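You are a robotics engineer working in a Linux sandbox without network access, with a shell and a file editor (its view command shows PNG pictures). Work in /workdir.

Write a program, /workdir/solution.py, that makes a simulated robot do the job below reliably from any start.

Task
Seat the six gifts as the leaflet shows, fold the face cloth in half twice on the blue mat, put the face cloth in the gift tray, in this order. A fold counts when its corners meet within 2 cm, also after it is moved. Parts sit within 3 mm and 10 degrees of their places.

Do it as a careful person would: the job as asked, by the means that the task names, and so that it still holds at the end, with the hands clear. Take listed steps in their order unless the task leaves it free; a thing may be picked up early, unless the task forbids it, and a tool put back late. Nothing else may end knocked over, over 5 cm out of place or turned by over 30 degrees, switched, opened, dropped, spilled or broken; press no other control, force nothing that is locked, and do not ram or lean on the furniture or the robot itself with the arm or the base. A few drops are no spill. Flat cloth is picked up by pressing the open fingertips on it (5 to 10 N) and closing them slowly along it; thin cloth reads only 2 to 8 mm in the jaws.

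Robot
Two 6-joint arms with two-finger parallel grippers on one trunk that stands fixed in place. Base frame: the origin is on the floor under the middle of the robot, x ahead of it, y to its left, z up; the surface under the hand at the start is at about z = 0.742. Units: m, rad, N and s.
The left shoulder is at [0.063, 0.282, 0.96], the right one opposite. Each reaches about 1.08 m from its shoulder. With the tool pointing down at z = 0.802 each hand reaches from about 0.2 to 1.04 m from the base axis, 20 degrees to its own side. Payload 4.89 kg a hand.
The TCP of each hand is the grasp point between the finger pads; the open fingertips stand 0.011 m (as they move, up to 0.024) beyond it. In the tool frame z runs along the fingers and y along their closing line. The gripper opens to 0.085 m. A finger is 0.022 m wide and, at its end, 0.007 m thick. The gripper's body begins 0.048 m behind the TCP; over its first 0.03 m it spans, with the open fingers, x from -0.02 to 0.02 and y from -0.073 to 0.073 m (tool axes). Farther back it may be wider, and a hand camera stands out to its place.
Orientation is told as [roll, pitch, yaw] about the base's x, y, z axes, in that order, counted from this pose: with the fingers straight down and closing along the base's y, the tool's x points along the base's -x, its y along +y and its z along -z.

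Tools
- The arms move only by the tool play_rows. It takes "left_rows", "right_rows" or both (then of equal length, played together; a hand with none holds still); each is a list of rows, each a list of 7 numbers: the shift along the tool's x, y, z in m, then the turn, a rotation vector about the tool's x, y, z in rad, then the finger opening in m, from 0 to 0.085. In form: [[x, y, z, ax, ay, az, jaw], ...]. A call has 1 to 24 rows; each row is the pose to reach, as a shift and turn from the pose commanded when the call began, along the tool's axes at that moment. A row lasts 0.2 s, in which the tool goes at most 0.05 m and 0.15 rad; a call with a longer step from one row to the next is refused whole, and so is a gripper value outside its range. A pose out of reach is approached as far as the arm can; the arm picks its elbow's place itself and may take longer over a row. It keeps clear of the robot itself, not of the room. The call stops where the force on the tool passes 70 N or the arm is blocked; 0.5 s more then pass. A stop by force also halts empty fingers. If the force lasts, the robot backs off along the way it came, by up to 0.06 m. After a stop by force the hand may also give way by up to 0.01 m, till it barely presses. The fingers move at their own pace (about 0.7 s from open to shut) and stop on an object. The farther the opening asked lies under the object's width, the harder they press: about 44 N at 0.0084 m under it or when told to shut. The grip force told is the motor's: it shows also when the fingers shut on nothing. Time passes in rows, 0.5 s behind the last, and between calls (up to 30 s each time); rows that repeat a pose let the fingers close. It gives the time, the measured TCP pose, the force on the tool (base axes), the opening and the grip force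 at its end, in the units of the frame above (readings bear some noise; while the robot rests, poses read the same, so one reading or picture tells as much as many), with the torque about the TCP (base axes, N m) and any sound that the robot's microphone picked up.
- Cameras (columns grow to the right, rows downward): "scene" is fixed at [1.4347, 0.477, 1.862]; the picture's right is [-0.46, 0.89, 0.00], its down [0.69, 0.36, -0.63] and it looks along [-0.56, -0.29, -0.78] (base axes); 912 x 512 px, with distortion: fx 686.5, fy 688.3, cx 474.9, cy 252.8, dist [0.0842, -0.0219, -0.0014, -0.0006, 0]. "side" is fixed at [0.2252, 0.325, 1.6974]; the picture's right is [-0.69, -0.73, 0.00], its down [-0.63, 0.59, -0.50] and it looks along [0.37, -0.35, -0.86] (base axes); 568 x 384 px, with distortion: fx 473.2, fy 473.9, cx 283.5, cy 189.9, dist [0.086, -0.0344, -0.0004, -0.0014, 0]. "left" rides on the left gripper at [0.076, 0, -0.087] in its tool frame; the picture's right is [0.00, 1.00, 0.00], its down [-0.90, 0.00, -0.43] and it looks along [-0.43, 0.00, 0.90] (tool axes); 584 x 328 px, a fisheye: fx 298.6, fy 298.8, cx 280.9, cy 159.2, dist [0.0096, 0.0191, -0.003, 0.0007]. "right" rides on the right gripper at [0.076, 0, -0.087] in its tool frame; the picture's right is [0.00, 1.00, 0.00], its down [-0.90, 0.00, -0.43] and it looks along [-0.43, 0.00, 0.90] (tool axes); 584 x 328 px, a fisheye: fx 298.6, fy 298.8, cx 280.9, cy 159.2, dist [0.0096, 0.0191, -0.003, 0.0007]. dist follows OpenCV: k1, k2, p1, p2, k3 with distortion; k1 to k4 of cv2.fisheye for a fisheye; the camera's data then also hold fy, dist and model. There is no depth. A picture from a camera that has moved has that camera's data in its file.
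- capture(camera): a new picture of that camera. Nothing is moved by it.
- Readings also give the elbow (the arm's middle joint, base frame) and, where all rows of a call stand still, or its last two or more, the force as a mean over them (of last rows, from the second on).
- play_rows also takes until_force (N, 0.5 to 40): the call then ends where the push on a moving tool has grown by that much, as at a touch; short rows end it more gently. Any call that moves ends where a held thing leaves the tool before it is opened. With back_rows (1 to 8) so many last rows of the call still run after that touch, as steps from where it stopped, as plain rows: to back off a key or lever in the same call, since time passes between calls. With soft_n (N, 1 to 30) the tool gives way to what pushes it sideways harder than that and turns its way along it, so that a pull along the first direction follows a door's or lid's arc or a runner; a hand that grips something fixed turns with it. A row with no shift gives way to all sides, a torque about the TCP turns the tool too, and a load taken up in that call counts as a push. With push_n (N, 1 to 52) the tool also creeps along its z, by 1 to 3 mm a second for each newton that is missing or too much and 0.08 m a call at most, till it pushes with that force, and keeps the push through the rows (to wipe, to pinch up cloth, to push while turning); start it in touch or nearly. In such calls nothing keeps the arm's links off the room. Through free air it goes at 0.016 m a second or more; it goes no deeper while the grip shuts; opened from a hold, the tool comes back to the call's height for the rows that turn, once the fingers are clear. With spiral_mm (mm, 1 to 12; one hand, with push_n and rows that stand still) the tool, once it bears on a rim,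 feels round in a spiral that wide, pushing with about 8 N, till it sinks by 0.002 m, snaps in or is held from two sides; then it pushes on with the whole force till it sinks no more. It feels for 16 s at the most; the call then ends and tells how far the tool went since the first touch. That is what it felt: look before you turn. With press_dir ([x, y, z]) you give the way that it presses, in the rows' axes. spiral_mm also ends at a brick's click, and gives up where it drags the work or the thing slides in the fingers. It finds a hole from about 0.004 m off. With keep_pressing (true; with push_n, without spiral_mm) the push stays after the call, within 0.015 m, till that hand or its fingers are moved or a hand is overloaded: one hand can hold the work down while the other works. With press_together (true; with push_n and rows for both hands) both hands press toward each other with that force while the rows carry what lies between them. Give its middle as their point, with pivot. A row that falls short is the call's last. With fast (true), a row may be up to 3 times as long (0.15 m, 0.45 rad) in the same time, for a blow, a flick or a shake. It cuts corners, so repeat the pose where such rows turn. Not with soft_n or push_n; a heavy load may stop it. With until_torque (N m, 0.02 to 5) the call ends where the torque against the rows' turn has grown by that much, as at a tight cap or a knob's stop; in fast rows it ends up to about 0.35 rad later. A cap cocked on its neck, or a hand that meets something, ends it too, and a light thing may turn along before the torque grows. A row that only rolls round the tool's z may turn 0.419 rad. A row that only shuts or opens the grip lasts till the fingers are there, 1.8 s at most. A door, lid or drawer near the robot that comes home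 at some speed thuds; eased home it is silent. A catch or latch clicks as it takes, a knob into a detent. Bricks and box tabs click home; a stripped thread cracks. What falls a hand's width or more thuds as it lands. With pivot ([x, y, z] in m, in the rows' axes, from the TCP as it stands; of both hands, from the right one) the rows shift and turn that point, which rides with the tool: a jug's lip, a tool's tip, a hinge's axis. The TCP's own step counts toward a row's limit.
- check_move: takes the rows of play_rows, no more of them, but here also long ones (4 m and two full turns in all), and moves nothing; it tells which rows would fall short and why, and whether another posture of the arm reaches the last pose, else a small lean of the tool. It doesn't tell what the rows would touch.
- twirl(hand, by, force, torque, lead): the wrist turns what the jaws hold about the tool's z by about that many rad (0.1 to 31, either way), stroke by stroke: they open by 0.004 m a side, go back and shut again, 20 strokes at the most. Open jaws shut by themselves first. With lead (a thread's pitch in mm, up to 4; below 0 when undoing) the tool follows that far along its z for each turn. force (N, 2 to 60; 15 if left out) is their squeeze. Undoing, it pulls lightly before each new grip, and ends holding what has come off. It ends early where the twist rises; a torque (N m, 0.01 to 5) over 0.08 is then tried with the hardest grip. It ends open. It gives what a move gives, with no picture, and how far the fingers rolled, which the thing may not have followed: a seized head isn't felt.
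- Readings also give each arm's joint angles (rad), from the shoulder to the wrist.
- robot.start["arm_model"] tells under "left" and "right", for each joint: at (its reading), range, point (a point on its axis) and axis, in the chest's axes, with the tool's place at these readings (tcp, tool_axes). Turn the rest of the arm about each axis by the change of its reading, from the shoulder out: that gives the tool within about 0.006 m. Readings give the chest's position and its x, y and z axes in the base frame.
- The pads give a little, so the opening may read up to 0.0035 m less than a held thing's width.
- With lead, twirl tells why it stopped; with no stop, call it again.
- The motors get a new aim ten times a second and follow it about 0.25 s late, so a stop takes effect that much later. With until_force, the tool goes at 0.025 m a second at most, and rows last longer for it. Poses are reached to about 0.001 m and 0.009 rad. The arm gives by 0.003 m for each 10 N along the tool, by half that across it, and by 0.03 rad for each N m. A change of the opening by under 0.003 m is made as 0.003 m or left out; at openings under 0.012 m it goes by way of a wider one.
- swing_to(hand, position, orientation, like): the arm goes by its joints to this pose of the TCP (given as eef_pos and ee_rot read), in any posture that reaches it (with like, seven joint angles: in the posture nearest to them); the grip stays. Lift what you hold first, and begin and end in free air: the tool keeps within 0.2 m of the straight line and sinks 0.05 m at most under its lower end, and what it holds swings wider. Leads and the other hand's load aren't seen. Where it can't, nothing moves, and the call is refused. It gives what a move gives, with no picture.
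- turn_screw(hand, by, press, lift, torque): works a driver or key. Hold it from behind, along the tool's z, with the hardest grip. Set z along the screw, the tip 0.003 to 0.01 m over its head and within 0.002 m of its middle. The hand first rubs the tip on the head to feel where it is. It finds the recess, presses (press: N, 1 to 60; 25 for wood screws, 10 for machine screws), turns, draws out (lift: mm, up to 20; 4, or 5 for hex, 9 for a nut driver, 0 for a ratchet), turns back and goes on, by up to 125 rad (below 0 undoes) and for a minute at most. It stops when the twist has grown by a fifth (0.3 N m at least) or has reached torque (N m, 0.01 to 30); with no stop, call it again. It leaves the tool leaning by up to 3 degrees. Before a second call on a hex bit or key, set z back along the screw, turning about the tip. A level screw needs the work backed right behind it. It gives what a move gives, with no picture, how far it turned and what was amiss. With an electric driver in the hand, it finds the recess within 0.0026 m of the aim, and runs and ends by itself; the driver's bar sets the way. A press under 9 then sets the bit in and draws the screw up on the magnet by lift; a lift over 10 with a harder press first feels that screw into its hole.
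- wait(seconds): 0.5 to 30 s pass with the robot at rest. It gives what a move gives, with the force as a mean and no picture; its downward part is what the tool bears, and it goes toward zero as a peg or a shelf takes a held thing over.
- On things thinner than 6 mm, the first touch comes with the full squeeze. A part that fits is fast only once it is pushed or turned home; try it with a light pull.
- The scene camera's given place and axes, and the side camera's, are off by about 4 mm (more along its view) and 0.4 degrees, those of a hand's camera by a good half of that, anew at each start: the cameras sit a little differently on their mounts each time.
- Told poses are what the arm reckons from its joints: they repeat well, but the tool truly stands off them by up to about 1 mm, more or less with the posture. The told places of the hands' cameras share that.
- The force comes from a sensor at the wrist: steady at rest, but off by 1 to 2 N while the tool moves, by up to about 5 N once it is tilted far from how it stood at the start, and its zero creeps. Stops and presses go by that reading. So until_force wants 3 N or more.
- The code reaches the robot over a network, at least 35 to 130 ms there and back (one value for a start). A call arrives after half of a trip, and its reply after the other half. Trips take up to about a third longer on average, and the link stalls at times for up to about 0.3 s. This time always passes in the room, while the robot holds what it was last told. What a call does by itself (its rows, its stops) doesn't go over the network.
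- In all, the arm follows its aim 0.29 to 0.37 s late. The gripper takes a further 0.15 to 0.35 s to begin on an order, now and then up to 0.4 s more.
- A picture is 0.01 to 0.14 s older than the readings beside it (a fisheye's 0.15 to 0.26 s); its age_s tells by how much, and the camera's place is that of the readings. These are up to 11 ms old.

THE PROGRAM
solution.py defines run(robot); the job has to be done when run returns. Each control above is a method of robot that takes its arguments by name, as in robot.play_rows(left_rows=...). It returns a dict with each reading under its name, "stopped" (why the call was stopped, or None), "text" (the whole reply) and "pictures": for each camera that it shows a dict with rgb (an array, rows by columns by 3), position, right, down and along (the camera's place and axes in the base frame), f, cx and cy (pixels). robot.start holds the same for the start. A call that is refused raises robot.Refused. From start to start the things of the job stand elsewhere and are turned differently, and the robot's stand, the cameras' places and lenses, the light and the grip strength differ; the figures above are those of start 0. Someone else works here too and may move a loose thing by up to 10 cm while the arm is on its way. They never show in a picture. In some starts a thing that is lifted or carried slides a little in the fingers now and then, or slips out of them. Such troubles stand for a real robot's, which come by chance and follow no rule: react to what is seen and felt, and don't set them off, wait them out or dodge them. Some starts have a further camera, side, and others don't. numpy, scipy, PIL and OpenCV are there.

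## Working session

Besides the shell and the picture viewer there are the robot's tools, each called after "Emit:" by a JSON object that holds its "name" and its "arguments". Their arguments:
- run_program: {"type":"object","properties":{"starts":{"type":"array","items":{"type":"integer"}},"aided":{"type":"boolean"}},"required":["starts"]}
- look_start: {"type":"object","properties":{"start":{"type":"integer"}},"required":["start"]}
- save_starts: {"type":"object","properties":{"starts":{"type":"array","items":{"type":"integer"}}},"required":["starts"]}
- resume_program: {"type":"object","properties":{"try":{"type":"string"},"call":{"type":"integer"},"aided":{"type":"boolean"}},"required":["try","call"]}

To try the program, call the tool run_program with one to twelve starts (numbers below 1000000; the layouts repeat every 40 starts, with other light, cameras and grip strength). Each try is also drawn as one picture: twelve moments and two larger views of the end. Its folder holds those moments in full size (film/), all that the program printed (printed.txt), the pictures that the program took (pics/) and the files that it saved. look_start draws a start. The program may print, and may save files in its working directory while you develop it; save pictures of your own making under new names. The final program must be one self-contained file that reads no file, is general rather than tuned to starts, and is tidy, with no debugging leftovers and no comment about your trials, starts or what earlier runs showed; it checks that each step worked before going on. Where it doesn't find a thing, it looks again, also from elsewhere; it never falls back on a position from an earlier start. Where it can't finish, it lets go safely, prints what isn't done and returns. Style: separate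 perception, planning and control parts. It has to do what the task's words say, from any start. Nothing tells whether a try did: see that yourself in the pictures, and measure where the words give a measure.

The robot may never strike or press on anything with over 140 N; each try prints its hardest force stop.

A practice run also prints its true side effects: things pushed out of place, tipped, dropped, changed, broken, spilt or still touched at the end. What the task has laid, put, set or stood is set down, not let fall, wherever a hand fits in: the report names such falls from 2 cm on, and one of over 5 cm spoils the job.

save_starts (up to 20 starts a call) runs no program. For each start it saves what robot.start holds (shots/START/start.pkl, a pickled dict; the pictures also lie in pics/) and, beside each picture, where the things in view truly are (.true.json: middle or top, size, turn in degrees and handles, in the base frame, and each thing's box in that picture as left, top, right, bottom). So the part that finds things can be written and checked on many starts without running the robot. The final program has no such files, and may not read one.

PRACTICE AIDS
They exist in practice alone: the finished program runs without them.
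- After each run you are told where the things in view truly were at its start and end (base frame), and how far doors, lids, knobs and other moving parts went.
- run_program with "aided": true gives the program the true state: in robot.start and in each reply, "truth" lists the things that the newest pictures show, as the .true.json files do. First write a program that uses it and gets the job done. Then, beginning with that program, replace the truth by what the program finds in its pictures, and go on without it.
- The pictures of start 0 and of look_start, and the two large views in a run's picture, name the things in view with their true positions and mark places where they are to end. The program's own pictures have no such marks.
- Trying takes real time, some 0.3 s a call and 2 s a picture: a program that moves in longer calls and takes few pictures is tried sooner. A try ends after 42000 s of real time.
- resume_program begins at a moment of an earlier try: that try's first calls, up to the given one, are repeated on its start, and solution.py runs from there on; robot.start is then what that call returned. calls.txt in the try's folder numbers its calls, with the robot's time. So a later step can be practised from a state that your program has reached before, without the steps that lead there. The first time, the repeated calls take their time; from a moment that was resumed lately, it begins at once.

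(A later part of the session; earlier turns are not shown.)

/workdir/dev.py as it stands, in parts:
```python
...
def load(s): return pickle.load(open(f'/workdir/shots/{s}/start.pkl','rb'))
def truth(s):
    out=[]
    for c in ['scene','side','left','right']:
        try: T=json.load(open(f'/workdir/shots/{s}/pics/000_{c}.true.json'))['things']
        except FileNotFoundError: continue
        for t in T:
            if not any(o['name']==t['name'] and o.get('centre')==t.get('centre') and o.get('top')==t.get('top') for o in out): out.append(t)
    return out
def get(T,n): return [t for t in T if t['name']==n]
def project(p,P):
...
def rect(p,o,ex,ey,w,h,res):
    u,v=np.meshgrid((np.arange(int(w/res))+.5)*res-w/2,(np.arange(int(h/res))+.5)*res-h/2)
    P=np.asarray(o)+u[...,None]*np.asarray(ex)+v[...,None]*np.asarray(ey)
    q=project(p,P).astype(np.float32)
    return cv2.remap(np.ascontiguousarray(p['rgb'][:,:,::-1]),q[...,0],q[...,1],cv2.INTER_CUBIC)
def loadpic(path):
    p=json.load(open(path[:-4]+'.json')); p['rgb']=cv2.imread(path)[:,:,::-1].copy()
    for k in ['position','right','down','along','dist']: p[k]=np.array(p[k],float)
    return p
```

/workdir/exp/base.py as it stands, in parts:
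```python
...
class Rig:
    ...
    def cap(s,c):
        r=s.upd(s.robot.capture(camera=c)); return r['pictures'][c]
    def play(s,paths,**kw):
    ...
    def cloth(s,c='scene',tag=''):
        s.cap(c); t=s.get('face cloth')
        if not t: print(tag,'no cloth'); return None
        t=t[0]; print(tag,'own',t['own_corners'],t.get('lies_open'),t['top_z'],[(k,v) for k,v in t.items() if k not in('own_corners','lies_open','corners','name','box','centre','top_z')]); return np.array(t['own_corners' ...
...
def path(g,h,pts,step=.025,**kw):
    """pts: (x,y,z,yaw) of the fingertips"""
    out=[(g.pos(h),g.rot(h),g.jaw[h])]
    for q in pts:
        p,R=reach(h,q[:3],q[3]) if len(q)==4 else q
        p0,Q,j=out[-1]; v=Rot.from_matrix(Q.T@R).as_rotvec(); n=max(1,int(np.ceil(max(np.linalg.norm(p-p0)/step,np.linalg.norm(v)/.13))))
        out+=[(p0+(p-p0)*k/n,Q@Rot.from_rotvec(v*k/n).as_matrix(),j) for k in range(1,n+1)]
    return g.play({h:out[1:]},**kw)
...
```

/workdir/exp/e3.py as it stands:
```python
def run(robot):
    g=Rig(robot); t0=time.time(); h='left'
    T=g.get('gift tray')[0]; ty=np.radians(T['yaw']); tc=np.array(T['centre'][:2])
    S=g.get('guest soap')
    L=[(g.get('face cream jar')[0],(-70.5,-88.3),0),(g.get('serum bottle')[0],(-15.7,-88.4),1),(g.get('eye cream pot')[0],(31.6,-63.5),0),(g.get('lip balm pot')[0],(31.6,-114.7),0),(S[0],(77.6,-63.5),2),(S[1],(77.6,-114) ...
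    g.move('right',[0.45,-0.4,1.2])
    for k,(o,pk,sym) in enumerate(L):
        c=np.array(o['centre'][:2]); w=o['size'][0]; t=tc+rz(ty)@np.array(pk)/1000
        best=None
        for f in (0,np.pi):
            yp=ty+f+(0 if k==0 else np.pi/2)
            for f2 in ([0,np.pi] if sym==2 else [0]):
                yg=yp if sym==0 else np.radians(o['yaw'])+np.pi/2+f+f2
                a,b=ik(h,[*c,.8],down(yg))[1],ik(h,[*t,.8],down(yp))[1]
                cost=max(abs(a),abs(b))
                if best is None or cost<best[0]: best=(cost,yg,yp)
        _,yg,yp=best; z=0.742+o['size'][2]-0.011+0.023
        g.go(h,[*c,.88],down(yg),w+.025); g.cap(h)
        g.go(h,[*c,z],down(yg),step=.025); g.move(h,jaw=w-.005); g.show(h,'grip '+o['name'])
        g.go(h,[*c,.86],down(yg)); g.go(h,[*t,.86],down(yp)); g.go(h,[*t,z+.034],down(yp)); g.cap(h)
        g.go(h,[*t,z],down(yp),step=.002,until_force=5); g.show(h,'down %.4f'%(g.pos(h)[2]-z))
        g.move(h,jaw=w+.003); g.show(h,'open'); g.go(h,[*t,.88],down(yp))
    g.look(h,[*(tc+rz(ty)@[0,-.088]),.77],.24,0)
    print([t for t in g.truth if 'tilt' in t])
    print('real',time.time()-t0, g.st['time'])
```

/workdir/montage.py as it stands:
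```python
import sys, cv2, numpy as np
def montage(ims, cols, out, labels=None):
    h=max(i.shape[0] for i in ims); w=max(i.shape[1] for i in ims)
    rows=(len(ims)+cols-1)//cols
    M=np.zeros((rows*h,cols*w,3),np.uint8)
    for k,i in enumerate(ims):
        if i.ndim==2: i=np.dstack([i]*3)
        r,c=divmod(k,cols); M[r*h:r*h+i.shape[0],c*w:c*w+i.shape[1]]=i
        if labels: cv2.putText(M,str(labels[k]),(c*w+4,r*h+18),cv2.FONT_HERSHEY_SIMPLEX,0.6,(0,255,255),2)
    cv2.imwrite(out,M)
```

View /workdir/v/m0.png

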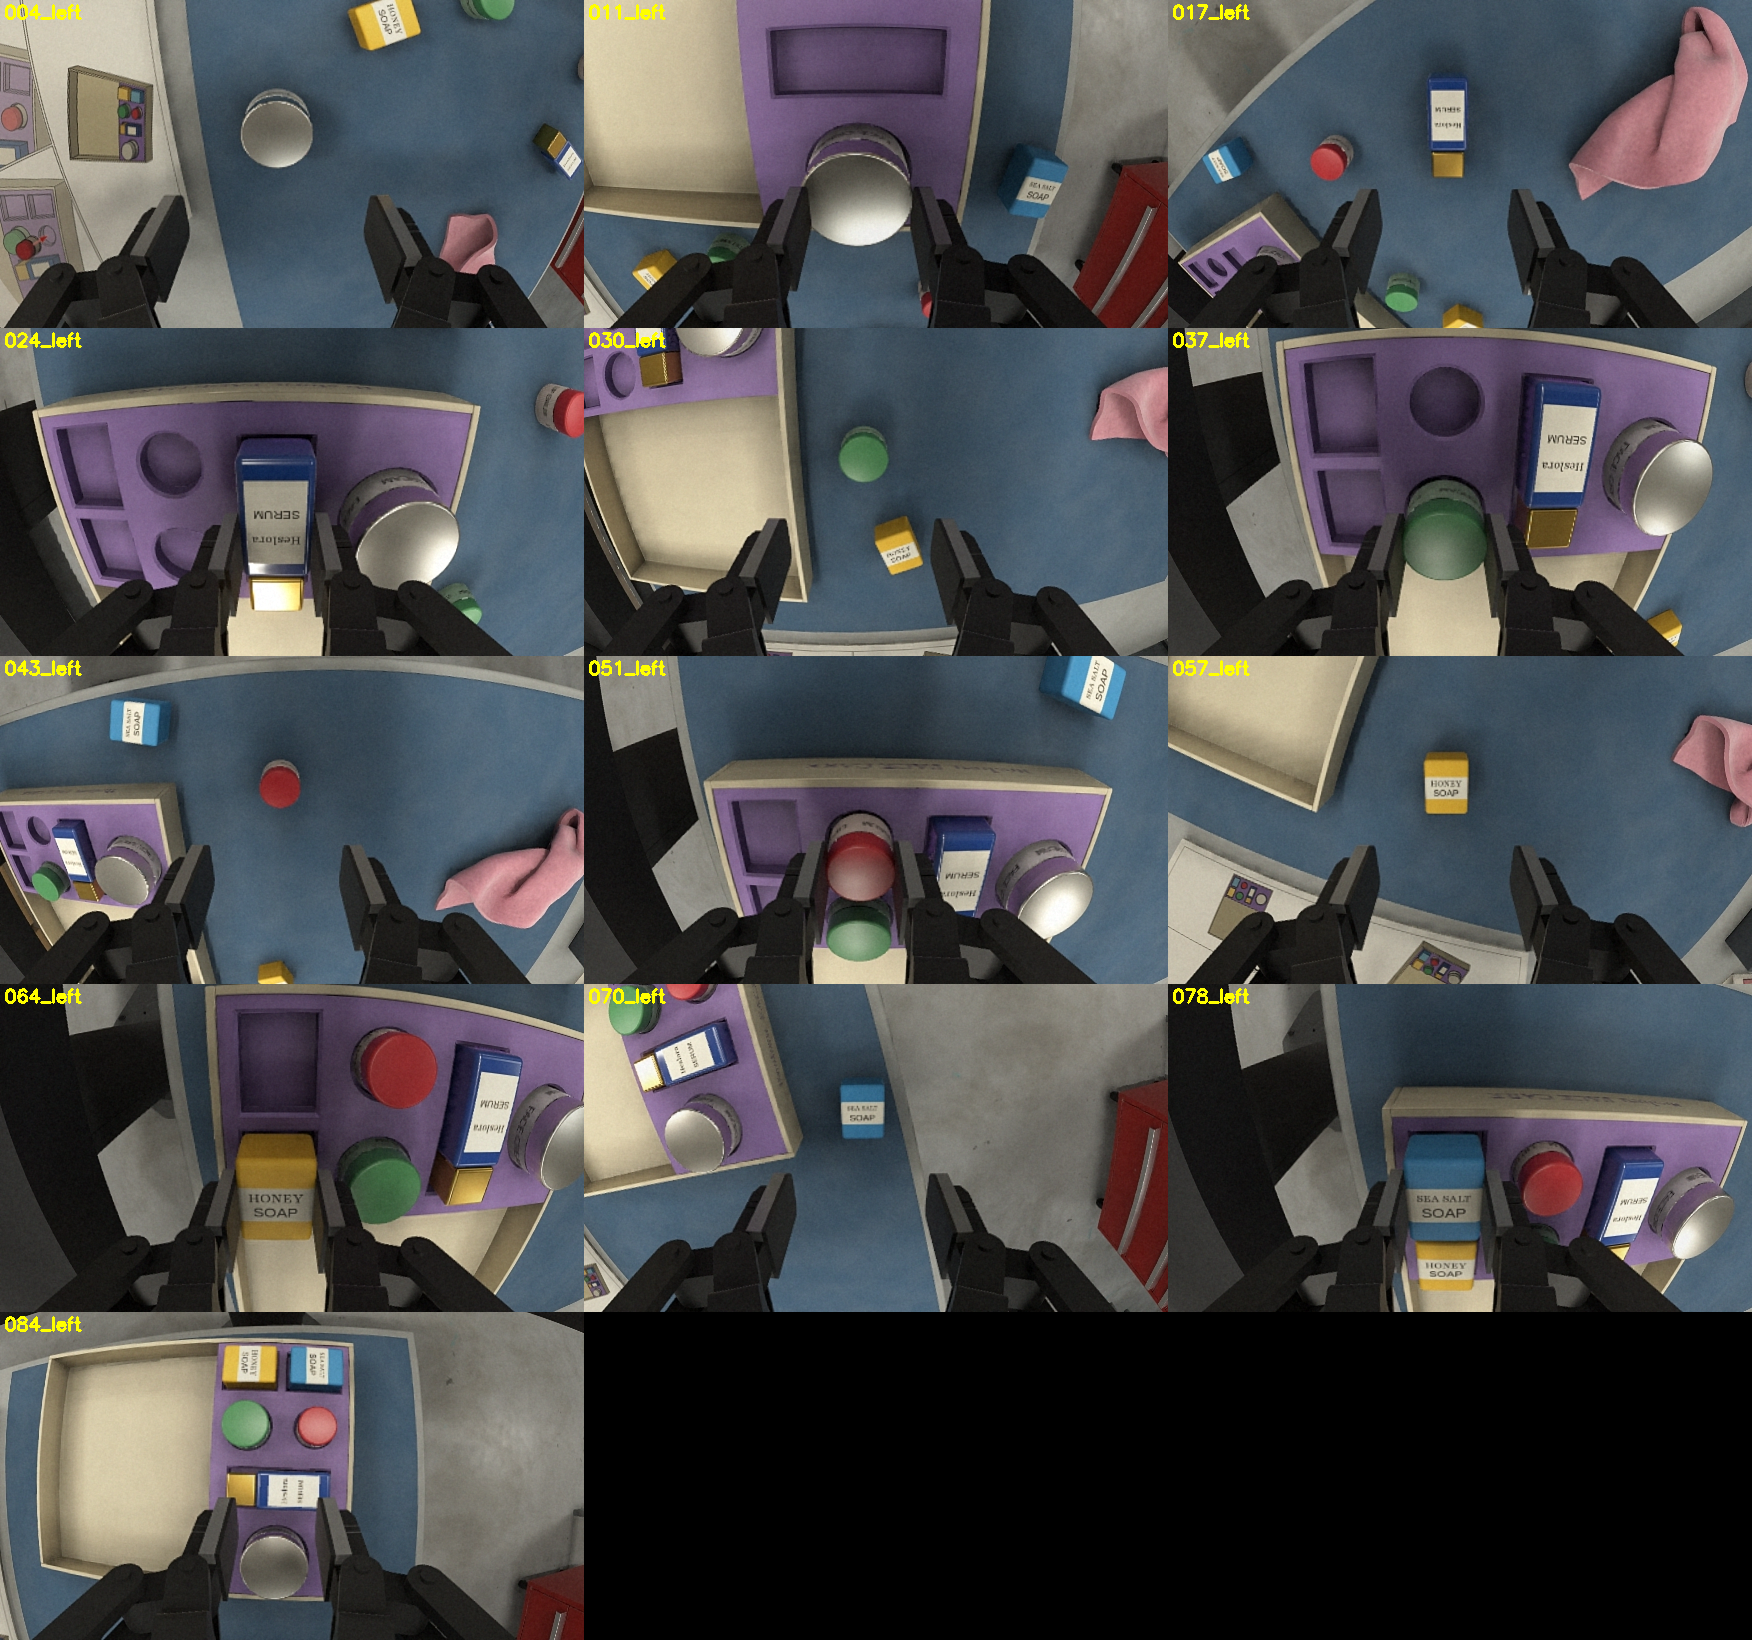

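```bash
cd /workdir && mkdir -p t src && cat > t/col.py <<'E'
import sys; sys.path.insert(0,'/workdir')
from dev import *
import collections
D=collections.defaultdict(list)
def rz(a): return np.array([[np.cos(a),-np.sin(a)],[np.sin(a),np.cos(a)]])
def samp(p,P):
    q=np.round(project(p,P)).astype(int); H,W=p['rgb'].shape[:2]
    ok=(q[:,0]>=0)&(q[:,0]<W)&(q[:,1]>=0)&(q[:,1]<H)
    if ok.mean()<.3: return None
    return np.median(p['rgb'][q[ok,1],q[ok,0]],0)
def ch(c): l=np.log(c+4.); return np.array([l[0]-l[1],l[2]-l[1],l.mean()])
rng=np.random.default_rng(0)
for s in range(40):
    S=load(s); T=truth(s)
    for cam,p in S['pictures'].items():
        def patch(t,off,sz,z):
            c=np.array(t.get('centre',t.get('top'))[:2]); u=(rng.random((200,2))-.5)*sz+off
            return samp(p,np.c_[c+u@rz(np.radians(t.get('yaw',0))).T,np.full(200,z)])
        m=patch(get(T,'blue mat')[0],0,[.7,.4],.742)
        if m is None or m[2]<m[0]*1.15: continue
        k='fix' if cam in('scene','side') else 'hand'
        D['mat',k].append(ch(m)); tr=[t for t in get(T,'gift tray') if 'centre' in t][0]
        for n,t,off,sz,z in [('insert',tr,[0,-.09],[.18,.09],.77),('floor',tr,[0,.05],[.12,.1],.746),('cloth',get(T,'face cloth'),0,.04,.78),('jar',get(T,'face cream jar'),0,.02,.778),('green',get(T,'eye cream pot'),0,.012,.771),('red',get(T,'lip balm pot'),0,.01,.77),('soap',get(T,'guest soap'),[0,.016],[.015,.003],.767),('leaf',get(T,'gift leaflet'),0,[.3,.01],.87)]:
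            if isinstance(t,list):
                if not t: continue
                t=t[0]
            c=patch(t,off,sz,z)
            if c is None: continue
            if n=='soap': n='yellow' if c[0]>c[2] else 'blue'
            D[n,k].append(ch(c)); D[n+'-m',k].append(ch(c)-ch(m))
for k,v in sorted(D.items()):
    v=np.array(v); print(k,len(v),*[np.percentile(v[:,i],[2,15,50,85,98]).round(2) for i in range(3)])
E
python t/col.py
```

```text
('blue', 'fix') 7 [-0.23 -0.2  -0.14 -0.07 -0.06] [-0.05 -0.03  0.03  0.17  0.21] [4.32 4.36 4.44 4.55 4.6 ]
('blue', 'hand') 1 [-0.09 -0.09 -0.09 -0.09 -0.09] [-0.06 -0.06 -0.06 -0.06 -0.06] [4.95 4.95 4.95 4.95 4.95]
('blue-m', 'fix') 7 [0.02 0.03 0.08 0.18 0.2 ] [-0.28 -0.27 -0.12 -0.04  0.01] [-0.24 -0.19 -0.15 -0.12 -0.12]
('blue-m', 'hand') 1 [0.16 0.16 0.16 0.16 0.16] [-0.26 -0.26 -0.26 -0.26 -0.26] [-0.03 -0.03 -0.03 -0.03 -0.03]
('cloth', 'fix') 79 [0.26 0.29 0.34 0.38 0.41] [0.02 0.05 0.09 0.11 0.16] [4.94 5.08 5.16 5.28 5.34]
('cloth', 'hand') 79 [-0.02  0.03  0.28  0.36  0.41] [-0.08 -0.03  0.06  0.1   0.13] [3.33 3.68 4.97 5.25 5.43]
('cloth-m', 'fix') 79 [0.5  0.55 0.57 0.58 0.59] [-0.13 -0.12 -0.1  -0.09 -0.08] [0.38 0.47 0.51 0.55 0.59]
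('cloth-m', 'hand') 79 [0.24 0.26 0.52 0.57 0.62] [-0.24 -0.21 -0.12 -0.09 -0.08] [-1.45 -1.16  0.3   0.52  0.59]
('floor', 'fix') 79 [-0.01  0.01  0.05  0.08  0.13] [-0.21 -0.18 -0.13 -0.1  -0.05] [5.11 5.22 5.31 5.43 5.48]
('floor', 'hand') 42 [-0.03  0.    0.01  0.06  0.09] [-0.18 -0.14 -0.1  -0.03  0.  ] [4.89 5.35 5.46 5.53 5.56]
('floor-m', 'fix') 79 [0.23 0.26 0.28 0.29 0.3 ] [-0.34 -0.33 -0.32 -0.3  -0.29] [0.55 0.62 0.65 0.68 0.74]
('floor-m', 'hand') 42 [0.14 0.22 0.24 0.28 0.31] [-0.33 -0.31 -0.29 -0.22 -0.19] [0.21 0.57 0.63 0.7  0.73]
('green', 'fix') 79 [-0.58 -0.53 -0.46 -0.37 -0.21] [-0.46 -0.41 -0.35 -0.25 -0.18] [4.42 4.61 4.8  4.94 5.14]
('green', 'hand') 77 [-0.55 -0.51 -0.43 -0.24  0.03] [-0.45 -0.4  -0.33 -0.2  -0.02] [3.65 4.65 4.88 5.15 5.39]
('green-m', 'fix') 79 [-0.31 -0.28 -0.24 -0.12 -0.01] [-0.6  -0.58 -0.55 -0.45 -0.36] [-0.26  0.02  0.12  0.29  0.45]
('green-m', 'hand') 77 [-0.29 -0.28 -0.2  -0.03  0.26] [-0.61 -0.58 -0.51 -0.4  -0.19] [-1.16  0.05  0.15  0.36  0.53]
('insert', 'fix') 79 [0.08 0.16 0.19 0.23 0.28] [0.26 0.31 0.35 0.4  0.44] [4.71 4.8  4.9  5.06 5.16]
('insert', 'hand') 47 [0.08 0.15 0.19 0.22 0.26] [0.29 0.3  0.34 0.37 0.4 ] [4.82 4.94 5.09 5.2  5.34]
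('insert-m', 'fix') 79 [0.35 0.4  0.42 0.44 0.45] [0.11 0.13 0.17 0.19 0.21] [0.11 0.21 0.25 0.32 0.36]
('insert-m', 'hand') 47 [0.38 0.39 0.41 0.42 0.44] [0.12 0.14 0.16 0.18 0.19] [0.18 0.25 0.31 0.38 0.42]
('jar', 'fix') 79 [-0.05 -0.01  0.02  0.05  0.11] [-0.13 -0.09 -0.04 -0.01  0.03] [4.7  4.8  4.99 5.34 5.55]
('jar', 'hand') 72 [-0.06 -0.02  0.02  0.06  0.1 ] [-0.13 -0.1  -0.04 -0.    0.02] [3.66 4.97 5.22 5.52 5.56]
('jar-m', 'fix') 79 [0.19 0.23 0.25 0.26 0.27] [-0.26 -0.25 -0.24 -0.22 -0.19] [0.06 0.18 0.31 0.59 0.95]
('jar-m', 'hand') 72 [0.2  0.22 0.25 0.27 0.3 ] [-0.26 -0.25 -0.23 -0.19 -0.16] [-0.99  0.27  0.43  0.7   0.92]
('leaf', 'fix') 75 [-0.03  0.    0.04  0.08  0.11] [-0.17 -0.12 -0.07 -0.03  0.  ] [4.87 5.02 5.16 5.26 5.36]
('leaf', 'hand') 39 [-0.05  0.01  0.04  0.07  0.11] [-0.13 -0.09 -0.05 -0.01  0.03] [4.91 5.05 5.23 5.31 5.39]
('leaf-m', 'fix') 75 [0.23 0.25 0.27 0.29 0.29] [-0.31 -0.3  -0.27 -0.24 -0.21] [0.31 0.42 0.48 0.57 0.65]
('leaf-m', 'hand') 39 [0.23 0.23 0.26 0.27 0.32] [-0.31 -0.26 -0.24 -0.21 -0.16] [0.19 0.39 0.53 0.61 0.66]
('mat', 'fix') 79 [-0.31 -0.27 -0.22 -0.19 -0.13] [0.12 0.15 0.19 0.22 0.27] [4.48 4.56 4.65 4.77 4.86]
('mat', 'hand') 80 [-0.31 -0.25 -0.23 -0.19 -0.13] [0.1  0.15 0.18 0.22 0.25] [4.48 4.6  4.74 4.88 5.04]
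('red', 'fix') 79 [0.43 0.71 0.94 1.03 1.13] [-0.02  0.02  0.09  0.13  0.19] [4.27 4.52 4.67 4.82 4.99]
('red', 'hand') 78 [0.03 0.54 0.87 1.08 1.15] [-0.06  0.01  0.05  0.1   0.13] [3.73 4.53 4.77 5.07 5.19]
('red-m', 'fix') 79 [0.65 0.91 1.15 1.28 1.36] [-0.17 -0.15 -0.11 -0.07 -0.03] [-0.41 -0.1  -0.01  0.12  0.3 ]
('red-m', 'hand') 78 [0.23 0.77 1.12 1.27 1.36] [-0.23 -0.16 -0.13 -0.1  -0.08] [-1.04 -0.11  0.04  0.22  0.44]
('yellow', 'fix') 72 [0.   0.04 0.13 0.21 0.29] [-1.25 -0.93 -0.59 -0.31 -0.07] [4.28 4.69 5.07 5.33 5.45]
('yellow', 'hand') 73 [-0.04  0.01  0.08  0.19  0.24] [-1.07 -0.88 -0.64 -0.33  0.01] [3.82 4.97 5.19 5.33 5.45]
('yellow-m', 'fix') 72 [0.15 0.26 0.36 0.43 0.5 ] [-1.4  -1.1  -0.79 -0.48 -0.26] [-0.36 -0.04  0.46  0.6   0.77]
('yellow-m', 'hand') 73 [0.21 0.24 0.29 0.41 0.45] [-1.19 -1.09 -0.8  -0.52 -0.18] [-1.09  0.32  0.45  0.53  0.58]
```

```bash
cd /workdir && cat > t/lay.py <<'E'
import sys; sys.path.insert(0,'/workdir')
from dev import *
def rz(a): return np.array([[np.cos(a),-np.sin(a)],[np.sin(a),np.cos(a)]])
ims=[]
for s in range(40):
    T=truth(s); m=get(T,'blue mat')[0]; c=np.array(m['top'][:2]); a=np.radians(m['yaw']); tr=[t for t in get(T,'gift tray') if 'centre' in t][0]
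    if (rz(-a)@(tr['centre'][:2]-c))[0]>0: a+=np.pi
    L=lambda t:(np.round(rz(-a)@(t['centre'][:2]-c),3).tolist(),int((t.get('yaw',0)-np.degrees(a)+180)%360-180))
    lf=get(T,'gift leaflet')
    print(s,c,int((np.degrees(a)+180)%360-180),'tray',*L(tr),'leaf',*(L(lf[0]) if lf else []),'cloth',L(get(T,'face cloth')[0])[0])
    if s in (5,13,16,18,25,30): ims.append(cv2.resize(load(s)['pictures']['scene']['rgb'][:,:,::-1],(584,328),interpolation=cv2.INTER_AREA))
montage(ims,3,'v/m0.png',list(map(str,(5,13,16,18,25,30))))
E
python t/lay.py
```

```text
0 [ 0.664 -0.048] -8 tray [-0.231, 0.054] -180 leaf [-0.021, -0.341] -175 cloth [0.269, 0.034]
1 [0.619 0.003] 7 tray [-0.249, 0.032] -178 leaf [-0.089, -0.346] -180 cloth [0.268, -0.002]
2 [ 0.659 -0.224] -13 tray [-0.217, -0.013] 178 leaf [-0.119, -0.33] -180 cloth [0.274, -0.003]
3 [ 0.69 -0.09] -13 tray [-0.245, -0.018] 179 leaf [-0.156, -0.349] -180 cloth [0.242, 0.05]
4 [ 0.71  -0.028] -7 tray [-0.243, 0.056] -179 leaf [-0.036, -0.339] -178 cloth [0.227, -0.025]
5 [0.689 0.334] 39 tray [-0.234, -0.011] -173 leaf [-0.127, -0.341] 179 cloth [0.241, 0.064]
6 [ 0.648 -0.041] -5 tray [-0.246, 0.065] -176 leaf [-0.084, -0.336] 179 cloth [0.245, 0.044]
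7 [ 0.696 -0.226] -13 tray [-0.259, 0.02] 179 leaf [-0.037, -0.349] 179 cloth [0.175, 0.015]
8 [ 0.642 -0.04 ] -3 tray [-0.241, 0.049] -178 leaf [-0.119, -0.339] 176 cloth [0.215, 0.077]
9 [ 0.629 -0.273] 6 tray [-0.238, 0.043] -175 leaf [-0.004, -0.336] -180 cloth [0.24, 0.061]
10 [ 0.662 -0.254] -11 tray [-0.204, -0.007] -178 leaf [-0.088, -0.352] -178 cloth [0.247, -0.023]
11 [ 0.649 -0.01 ] -10 tray [-0.249, 0.039] 176 leaf [-0.009, -0.346] 176 cloth [0.206, -0.05]
12 [0.669 0.142] 11 tray [-0.231, 0.005] 173 leaf [-0.065, -0.348] 177 cloth [0.24, 0.062]
13 [0.796 0.263] 102 tray [-0.245, 0.027] -179 leaf cloth [0.217, 0.073]
14 [0.636 0.124] 12 tray [-0.239, 0.033] -180 leaf [-0.106, -0.339] 176 cloth [0.208, 0.05]
15 [ 0.696 -0.063] 1 tray [-0.237, -0.037] 175 leaf [0.019, -0.346] 176 cloth [0.229, 0.03]
16 [ 0.809 -0.049] 83 tray [-0.225, 0.029] 179 leaf cloth [0.215, -0.033]
17 [ 0.642 -0.066] 3 tray [-0.233, -0.037] -174 leaf [-0.081, -0.353] 178 cloth [0.241, 0.015]
18 [ 0.791 -0.09 ] 35 tray [-0.253, 0.027] 177 leaf [-0.119, -0.35] -177 cloth [0.246, 0.052]
19 [ 0.707 -0.007] -7 tray [-0.248, -0.005] -177 leaf [-0.021, -0.331] -178 cloth [0.247, 0.045]
20 [ 0.657 -0.037] -5 tray [-0.219, 0.068] -174 leaf [-0.073, -0.346] 175 cloth [0.195, 0.057]
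21 [0.684 0.1  ] 3 tray [-0.208, 0.039] -175 leaf [-0.084, -0.345] 179 cloth [0.251, -0.028]
22 [0.785 0.13 ] 8 tray [-0.248, 0.065] 178 leaf [-0.055, -0.327] -180 cloth [0.219, 0.029]
23 [ 0.615 -0.066] 1 tray [-0.252, 0.013] 177 leaf [-0.124, -0.349] -180 cloth [0.217, 0.046]
24 [ 0.677 -0.219] -8 tray [-0.25, 0.038] -175 leaf [-0.063, -0.338] 179 cloth [0.25, -0.004]
25 [ 0.783 -0.187] -6 tray [-0.243, 0.027] -3 leaf [-0.097, -0.337] 177 cloth [0.227, 0.034]
26 [0.687 0.098] 11 tray [-0.239, 0.042] -179 leaf [-0.055, -0.337] 179 cloth [0.251, -0.029]
27 [ 0.642 -0.021] 0 tray [-0.221, 0.05] -177 leaf [-0.095, -0.341] 175 cloth [0.232, -0.013]
28 [ 0.638 -0.138] -3 tray [-0.242, -0.038] 179 leaf [-0.057, -0.339] 177 cloth [0.254, -0.001]
29 [ 0.642 -0.045] 2 tray [-0.241, -0.032] -174 leaf [-0.132, -0.348] 177 cloth [0.239, -0.001]
30 [0.632 0.065] 5 tray [-0.24, 0.054] 10 leaf [-0.085, -0.335] -178 cloth [0.242, 0.044]
31 [0.771 0.034] 12 tray [-0.257, 0.008] 178 leaf [-0.126, -0.334] -180 cloth [0.194, 0.059]
32 [0.722 0.007] 36 tray [-0.237, -0.038] 170 leaf [-0.111, -0.356] 178 cloth [0.207, 0.086]
33 [ 0.714 -0.01 ] 35 tray [-0.246, 0.062] -179 leaf [-0.081, -0.336] 179 cloth [0.25, 0.04]
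34 [ 0.702 -0.117] 3 tray [-0.237, 0.064] -176 leaf [-0.021, -0.328] -180 cloth [0.226, 0.061]
35 [0.629 0.029] 5 tray [-0.221, 0.043] 176 leaf [0.034, -0.347] -176 cloth [0.209, 0.084]
36 [ 0.648 -0.122] -12 tray [-0.227, -0.009] 179 leaf [-0.073, -0.336] -177 cloth [0.229, 0.093]
37 [ 0.658 -0.09 ] 2 tray [-0.248, -0.009] -175 leaf [-0.061, -0.347] 178 cloth [0.15, -0.02]
38 [ 0.686 -0.052] -13 tray [-0.233, 0.059] 175 leaf [-0.091, -0.358] 179 cloth [0.27, 0.036]
39 [0.65  0.013] 2 tray [-0.245, 0.004] -175 leaf [-0.026, -0.354] 179 cloth [0.241, 0.061]
```

View /workdir/v/m0.png

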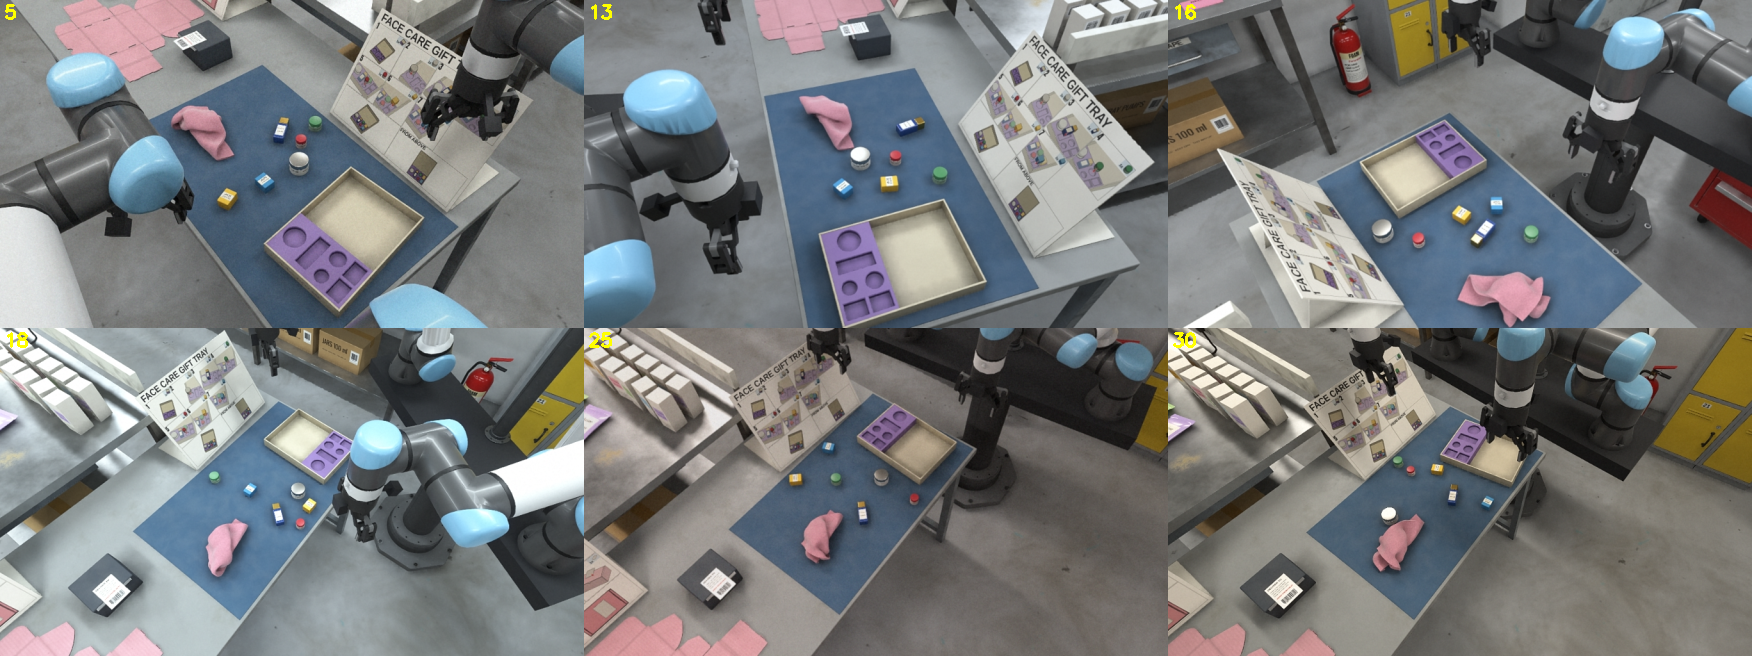

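```bash
cd /workdir && cat runs/005_start23/pics/017_left.json; echo; cat > t/hs.py <<'E'
import sys; sys.path.insert(0,'/workdir')
from dev import *
T=truth(23); S=get(T,'guest soap'); ims=[]
for f,t in (('004',get(T,'face cream jar')[0]),('017',get(T,'serum bottle')[0]),('030',get(T,'eye cream pot')[0]),('043',get(T,'lip balm pot')[0]),('057',S[0]),('070',S[1])):
    p=loadpic(f'runs/005_start23/pics/{f}_left.png'); a=np.radians(t['yaw'])
    im=rect(p,[*t['centre'][:2],t['foot_top_z'][1]],[np.cos(a),np.sin(a),0],[np.sin(a),-np.cos(a),0],.07,.1,.00025)
    l=np.log(cv2.GaussianBlur(im,(0,0),3)[...,::-1]+4.); u=l[...,0]-l[...,1]; v=l[...,2]-l[...,1]
    print(t['name'],[(200-r>>2,int(np.degrees(np.arctan2(v[r,165],u[r,165]))%360),round(float(np.hypot(u[r,165],v[r,165])),2),round(float(l[r,165].mean()),1)) for r in range(40,380,24)])
    for k in range(0,400,40): im[k,::6]=255
    for k in range(20,280,40): im[::6,k]=255
    ims.append(im)
montage(ims,6,'v/m0.png',['']*6)
E
python t/hs.py
```

```text
{"position": [0.6876, 0.1268, 0.9673], "right": [0.8662, -0.4997, 0.0016], "down": [-0.4517, -0.7817, 0.43], "along": [-0.2137, -0.3731, -0.9029], "f": 298.6, "cx": 280.9, "cy": 159.2, "fy": 298.8, "dist": [0.0096, 0.0191, -0.003, 0.0007], "model": "fisheye", "age_s": 0.188}
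face cream jar [(40, 139, 0.24, 4.2), (34, 148, 0.21, 4.1), (28, 296, 0.11, 4.8), (22, 287, 0.14, 4.6), (16, 288, 0.13, 4.6), (10, 285, 0.11, 4.6), (4, 288, 0.12, 4.6), (-2, 284, 0.11, 4.7), (-8, 278, 0.11, 4.8), (-14, 278, 0.09, 4.9), (-20, 145, 0.23, 4.1), (-26, 146, 0.24, 4.2), (-32, 148, 0.25, 4.3), (-38, 149, 0.26, 4.4), (-44, 147, 0.27, 4.4)]
serum bottle [(40, 143, 0.28, 4.4), (34, 265, 0.16, 4.3), (28, 286, 0.84, 4.6), (22, 286, 0.83, 4.6), (16, 285, 0.86, 4.6), (10, 116, 0.43, 4.5), (4, 120, 0.31, 4.6), (-2, 284, 0.11, 5.3), (-8, 283, 0.12, 5.1), (-14, 289, 0.11, 5.3), (-20, 287, 0.11, 5.1), (-26, 287, 0.12, 5.3), (-32, 286, 0.1, 5.3), (-38, 131, 0.86, 4.0), (-44, 133, 0.57, 3.9)]
eye cream pot [(40, 148, 0.3, 4.2), (34, 148, 0.28, 4.2), (28, 148, 0.29, 4.2), (22, 148, 0.29, 4.3), (16, 148, 0.29, 4.2), (10, 220, 0.52, 4.6), (4, 225, 0.51, 4.7), (-2, 226, 0.41, 4.8), (-8, 227, 0.37, 4.8), (-14, 226, 0.39, 4.8), (-20, 148, 0.25, 4.2), (-26, 144, 0.23, 4.2), (-32, 148, 0.25, 4.3), (-38, 145, 0.23, 4.1), (-44, 152, 0.25, 3.7)]
lip balm pot [(40, 150, 0.25, 4.5), (34, 147, 0.26, 4.5), (28, 145, 0.24, 4.5), (22, 149, 0.28, 4.4), (16, 146, 0.27, 4.3), (10, 1, 1.02, 4.3), (4, 358, 1.1, 4.2), (-2, 2, 1.23, 4.1), (-8, 2, 1.22, 4.1), (-14, 2, 1.11, 4.1), (-20, 137, 0.12, 4.1), (-26, 145, 0.3, 4.1), (-32, 144, 0.26, 4.2), (-38, 142, 0.26, 4.2), (-44, 142, 0.23, 4.2)]
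guest soap [(40, 144, 0.22, 4.2), (34, 148, 0.25, 4.0), (28, 285, 0.77, 4.2), (22, 283, 1.04, 4.7), (16, 282, 1.09, 4.8), (10, 287, 0.22, 5.2), (4, 287, 0.12, 5.1), (-2, 286, 0.12, 5.2), (-8, 282, 1.03, 4.8), (-14, 282, 1.1, 4.8), (-20, 149, 0.26, 4.2), (-26, 146, 0.24, 4.2), (-32, 146, 0.23, 4.3), (-38, 148, 0.23, 4.3), (-44, 146, 0.24, 4.3)]
guest soap [(40, 142, 0.27, 4.1), (34, 149, 0.23, 4.0), (28, 156, 0.64, 3.9), (22, 158, 0.71, 4.5), (16, 157, 0.73, 4.6), (10, 284, 0.12, 5.1), (4, 283, 0.12, 5.2), (-2, 283, 0.12, 5.2), (-8, 157, 0.69, 4.6), (-14, 154, 0.62, 4.5), (-20, 147, 0.28, 4.1), (-26, 147, 0.3, 4.1), (-32, 149, 0.3, 4.2), (-38, 148, 0.31, 4.2), (-44, 146, 0.32, 4.2)]
```

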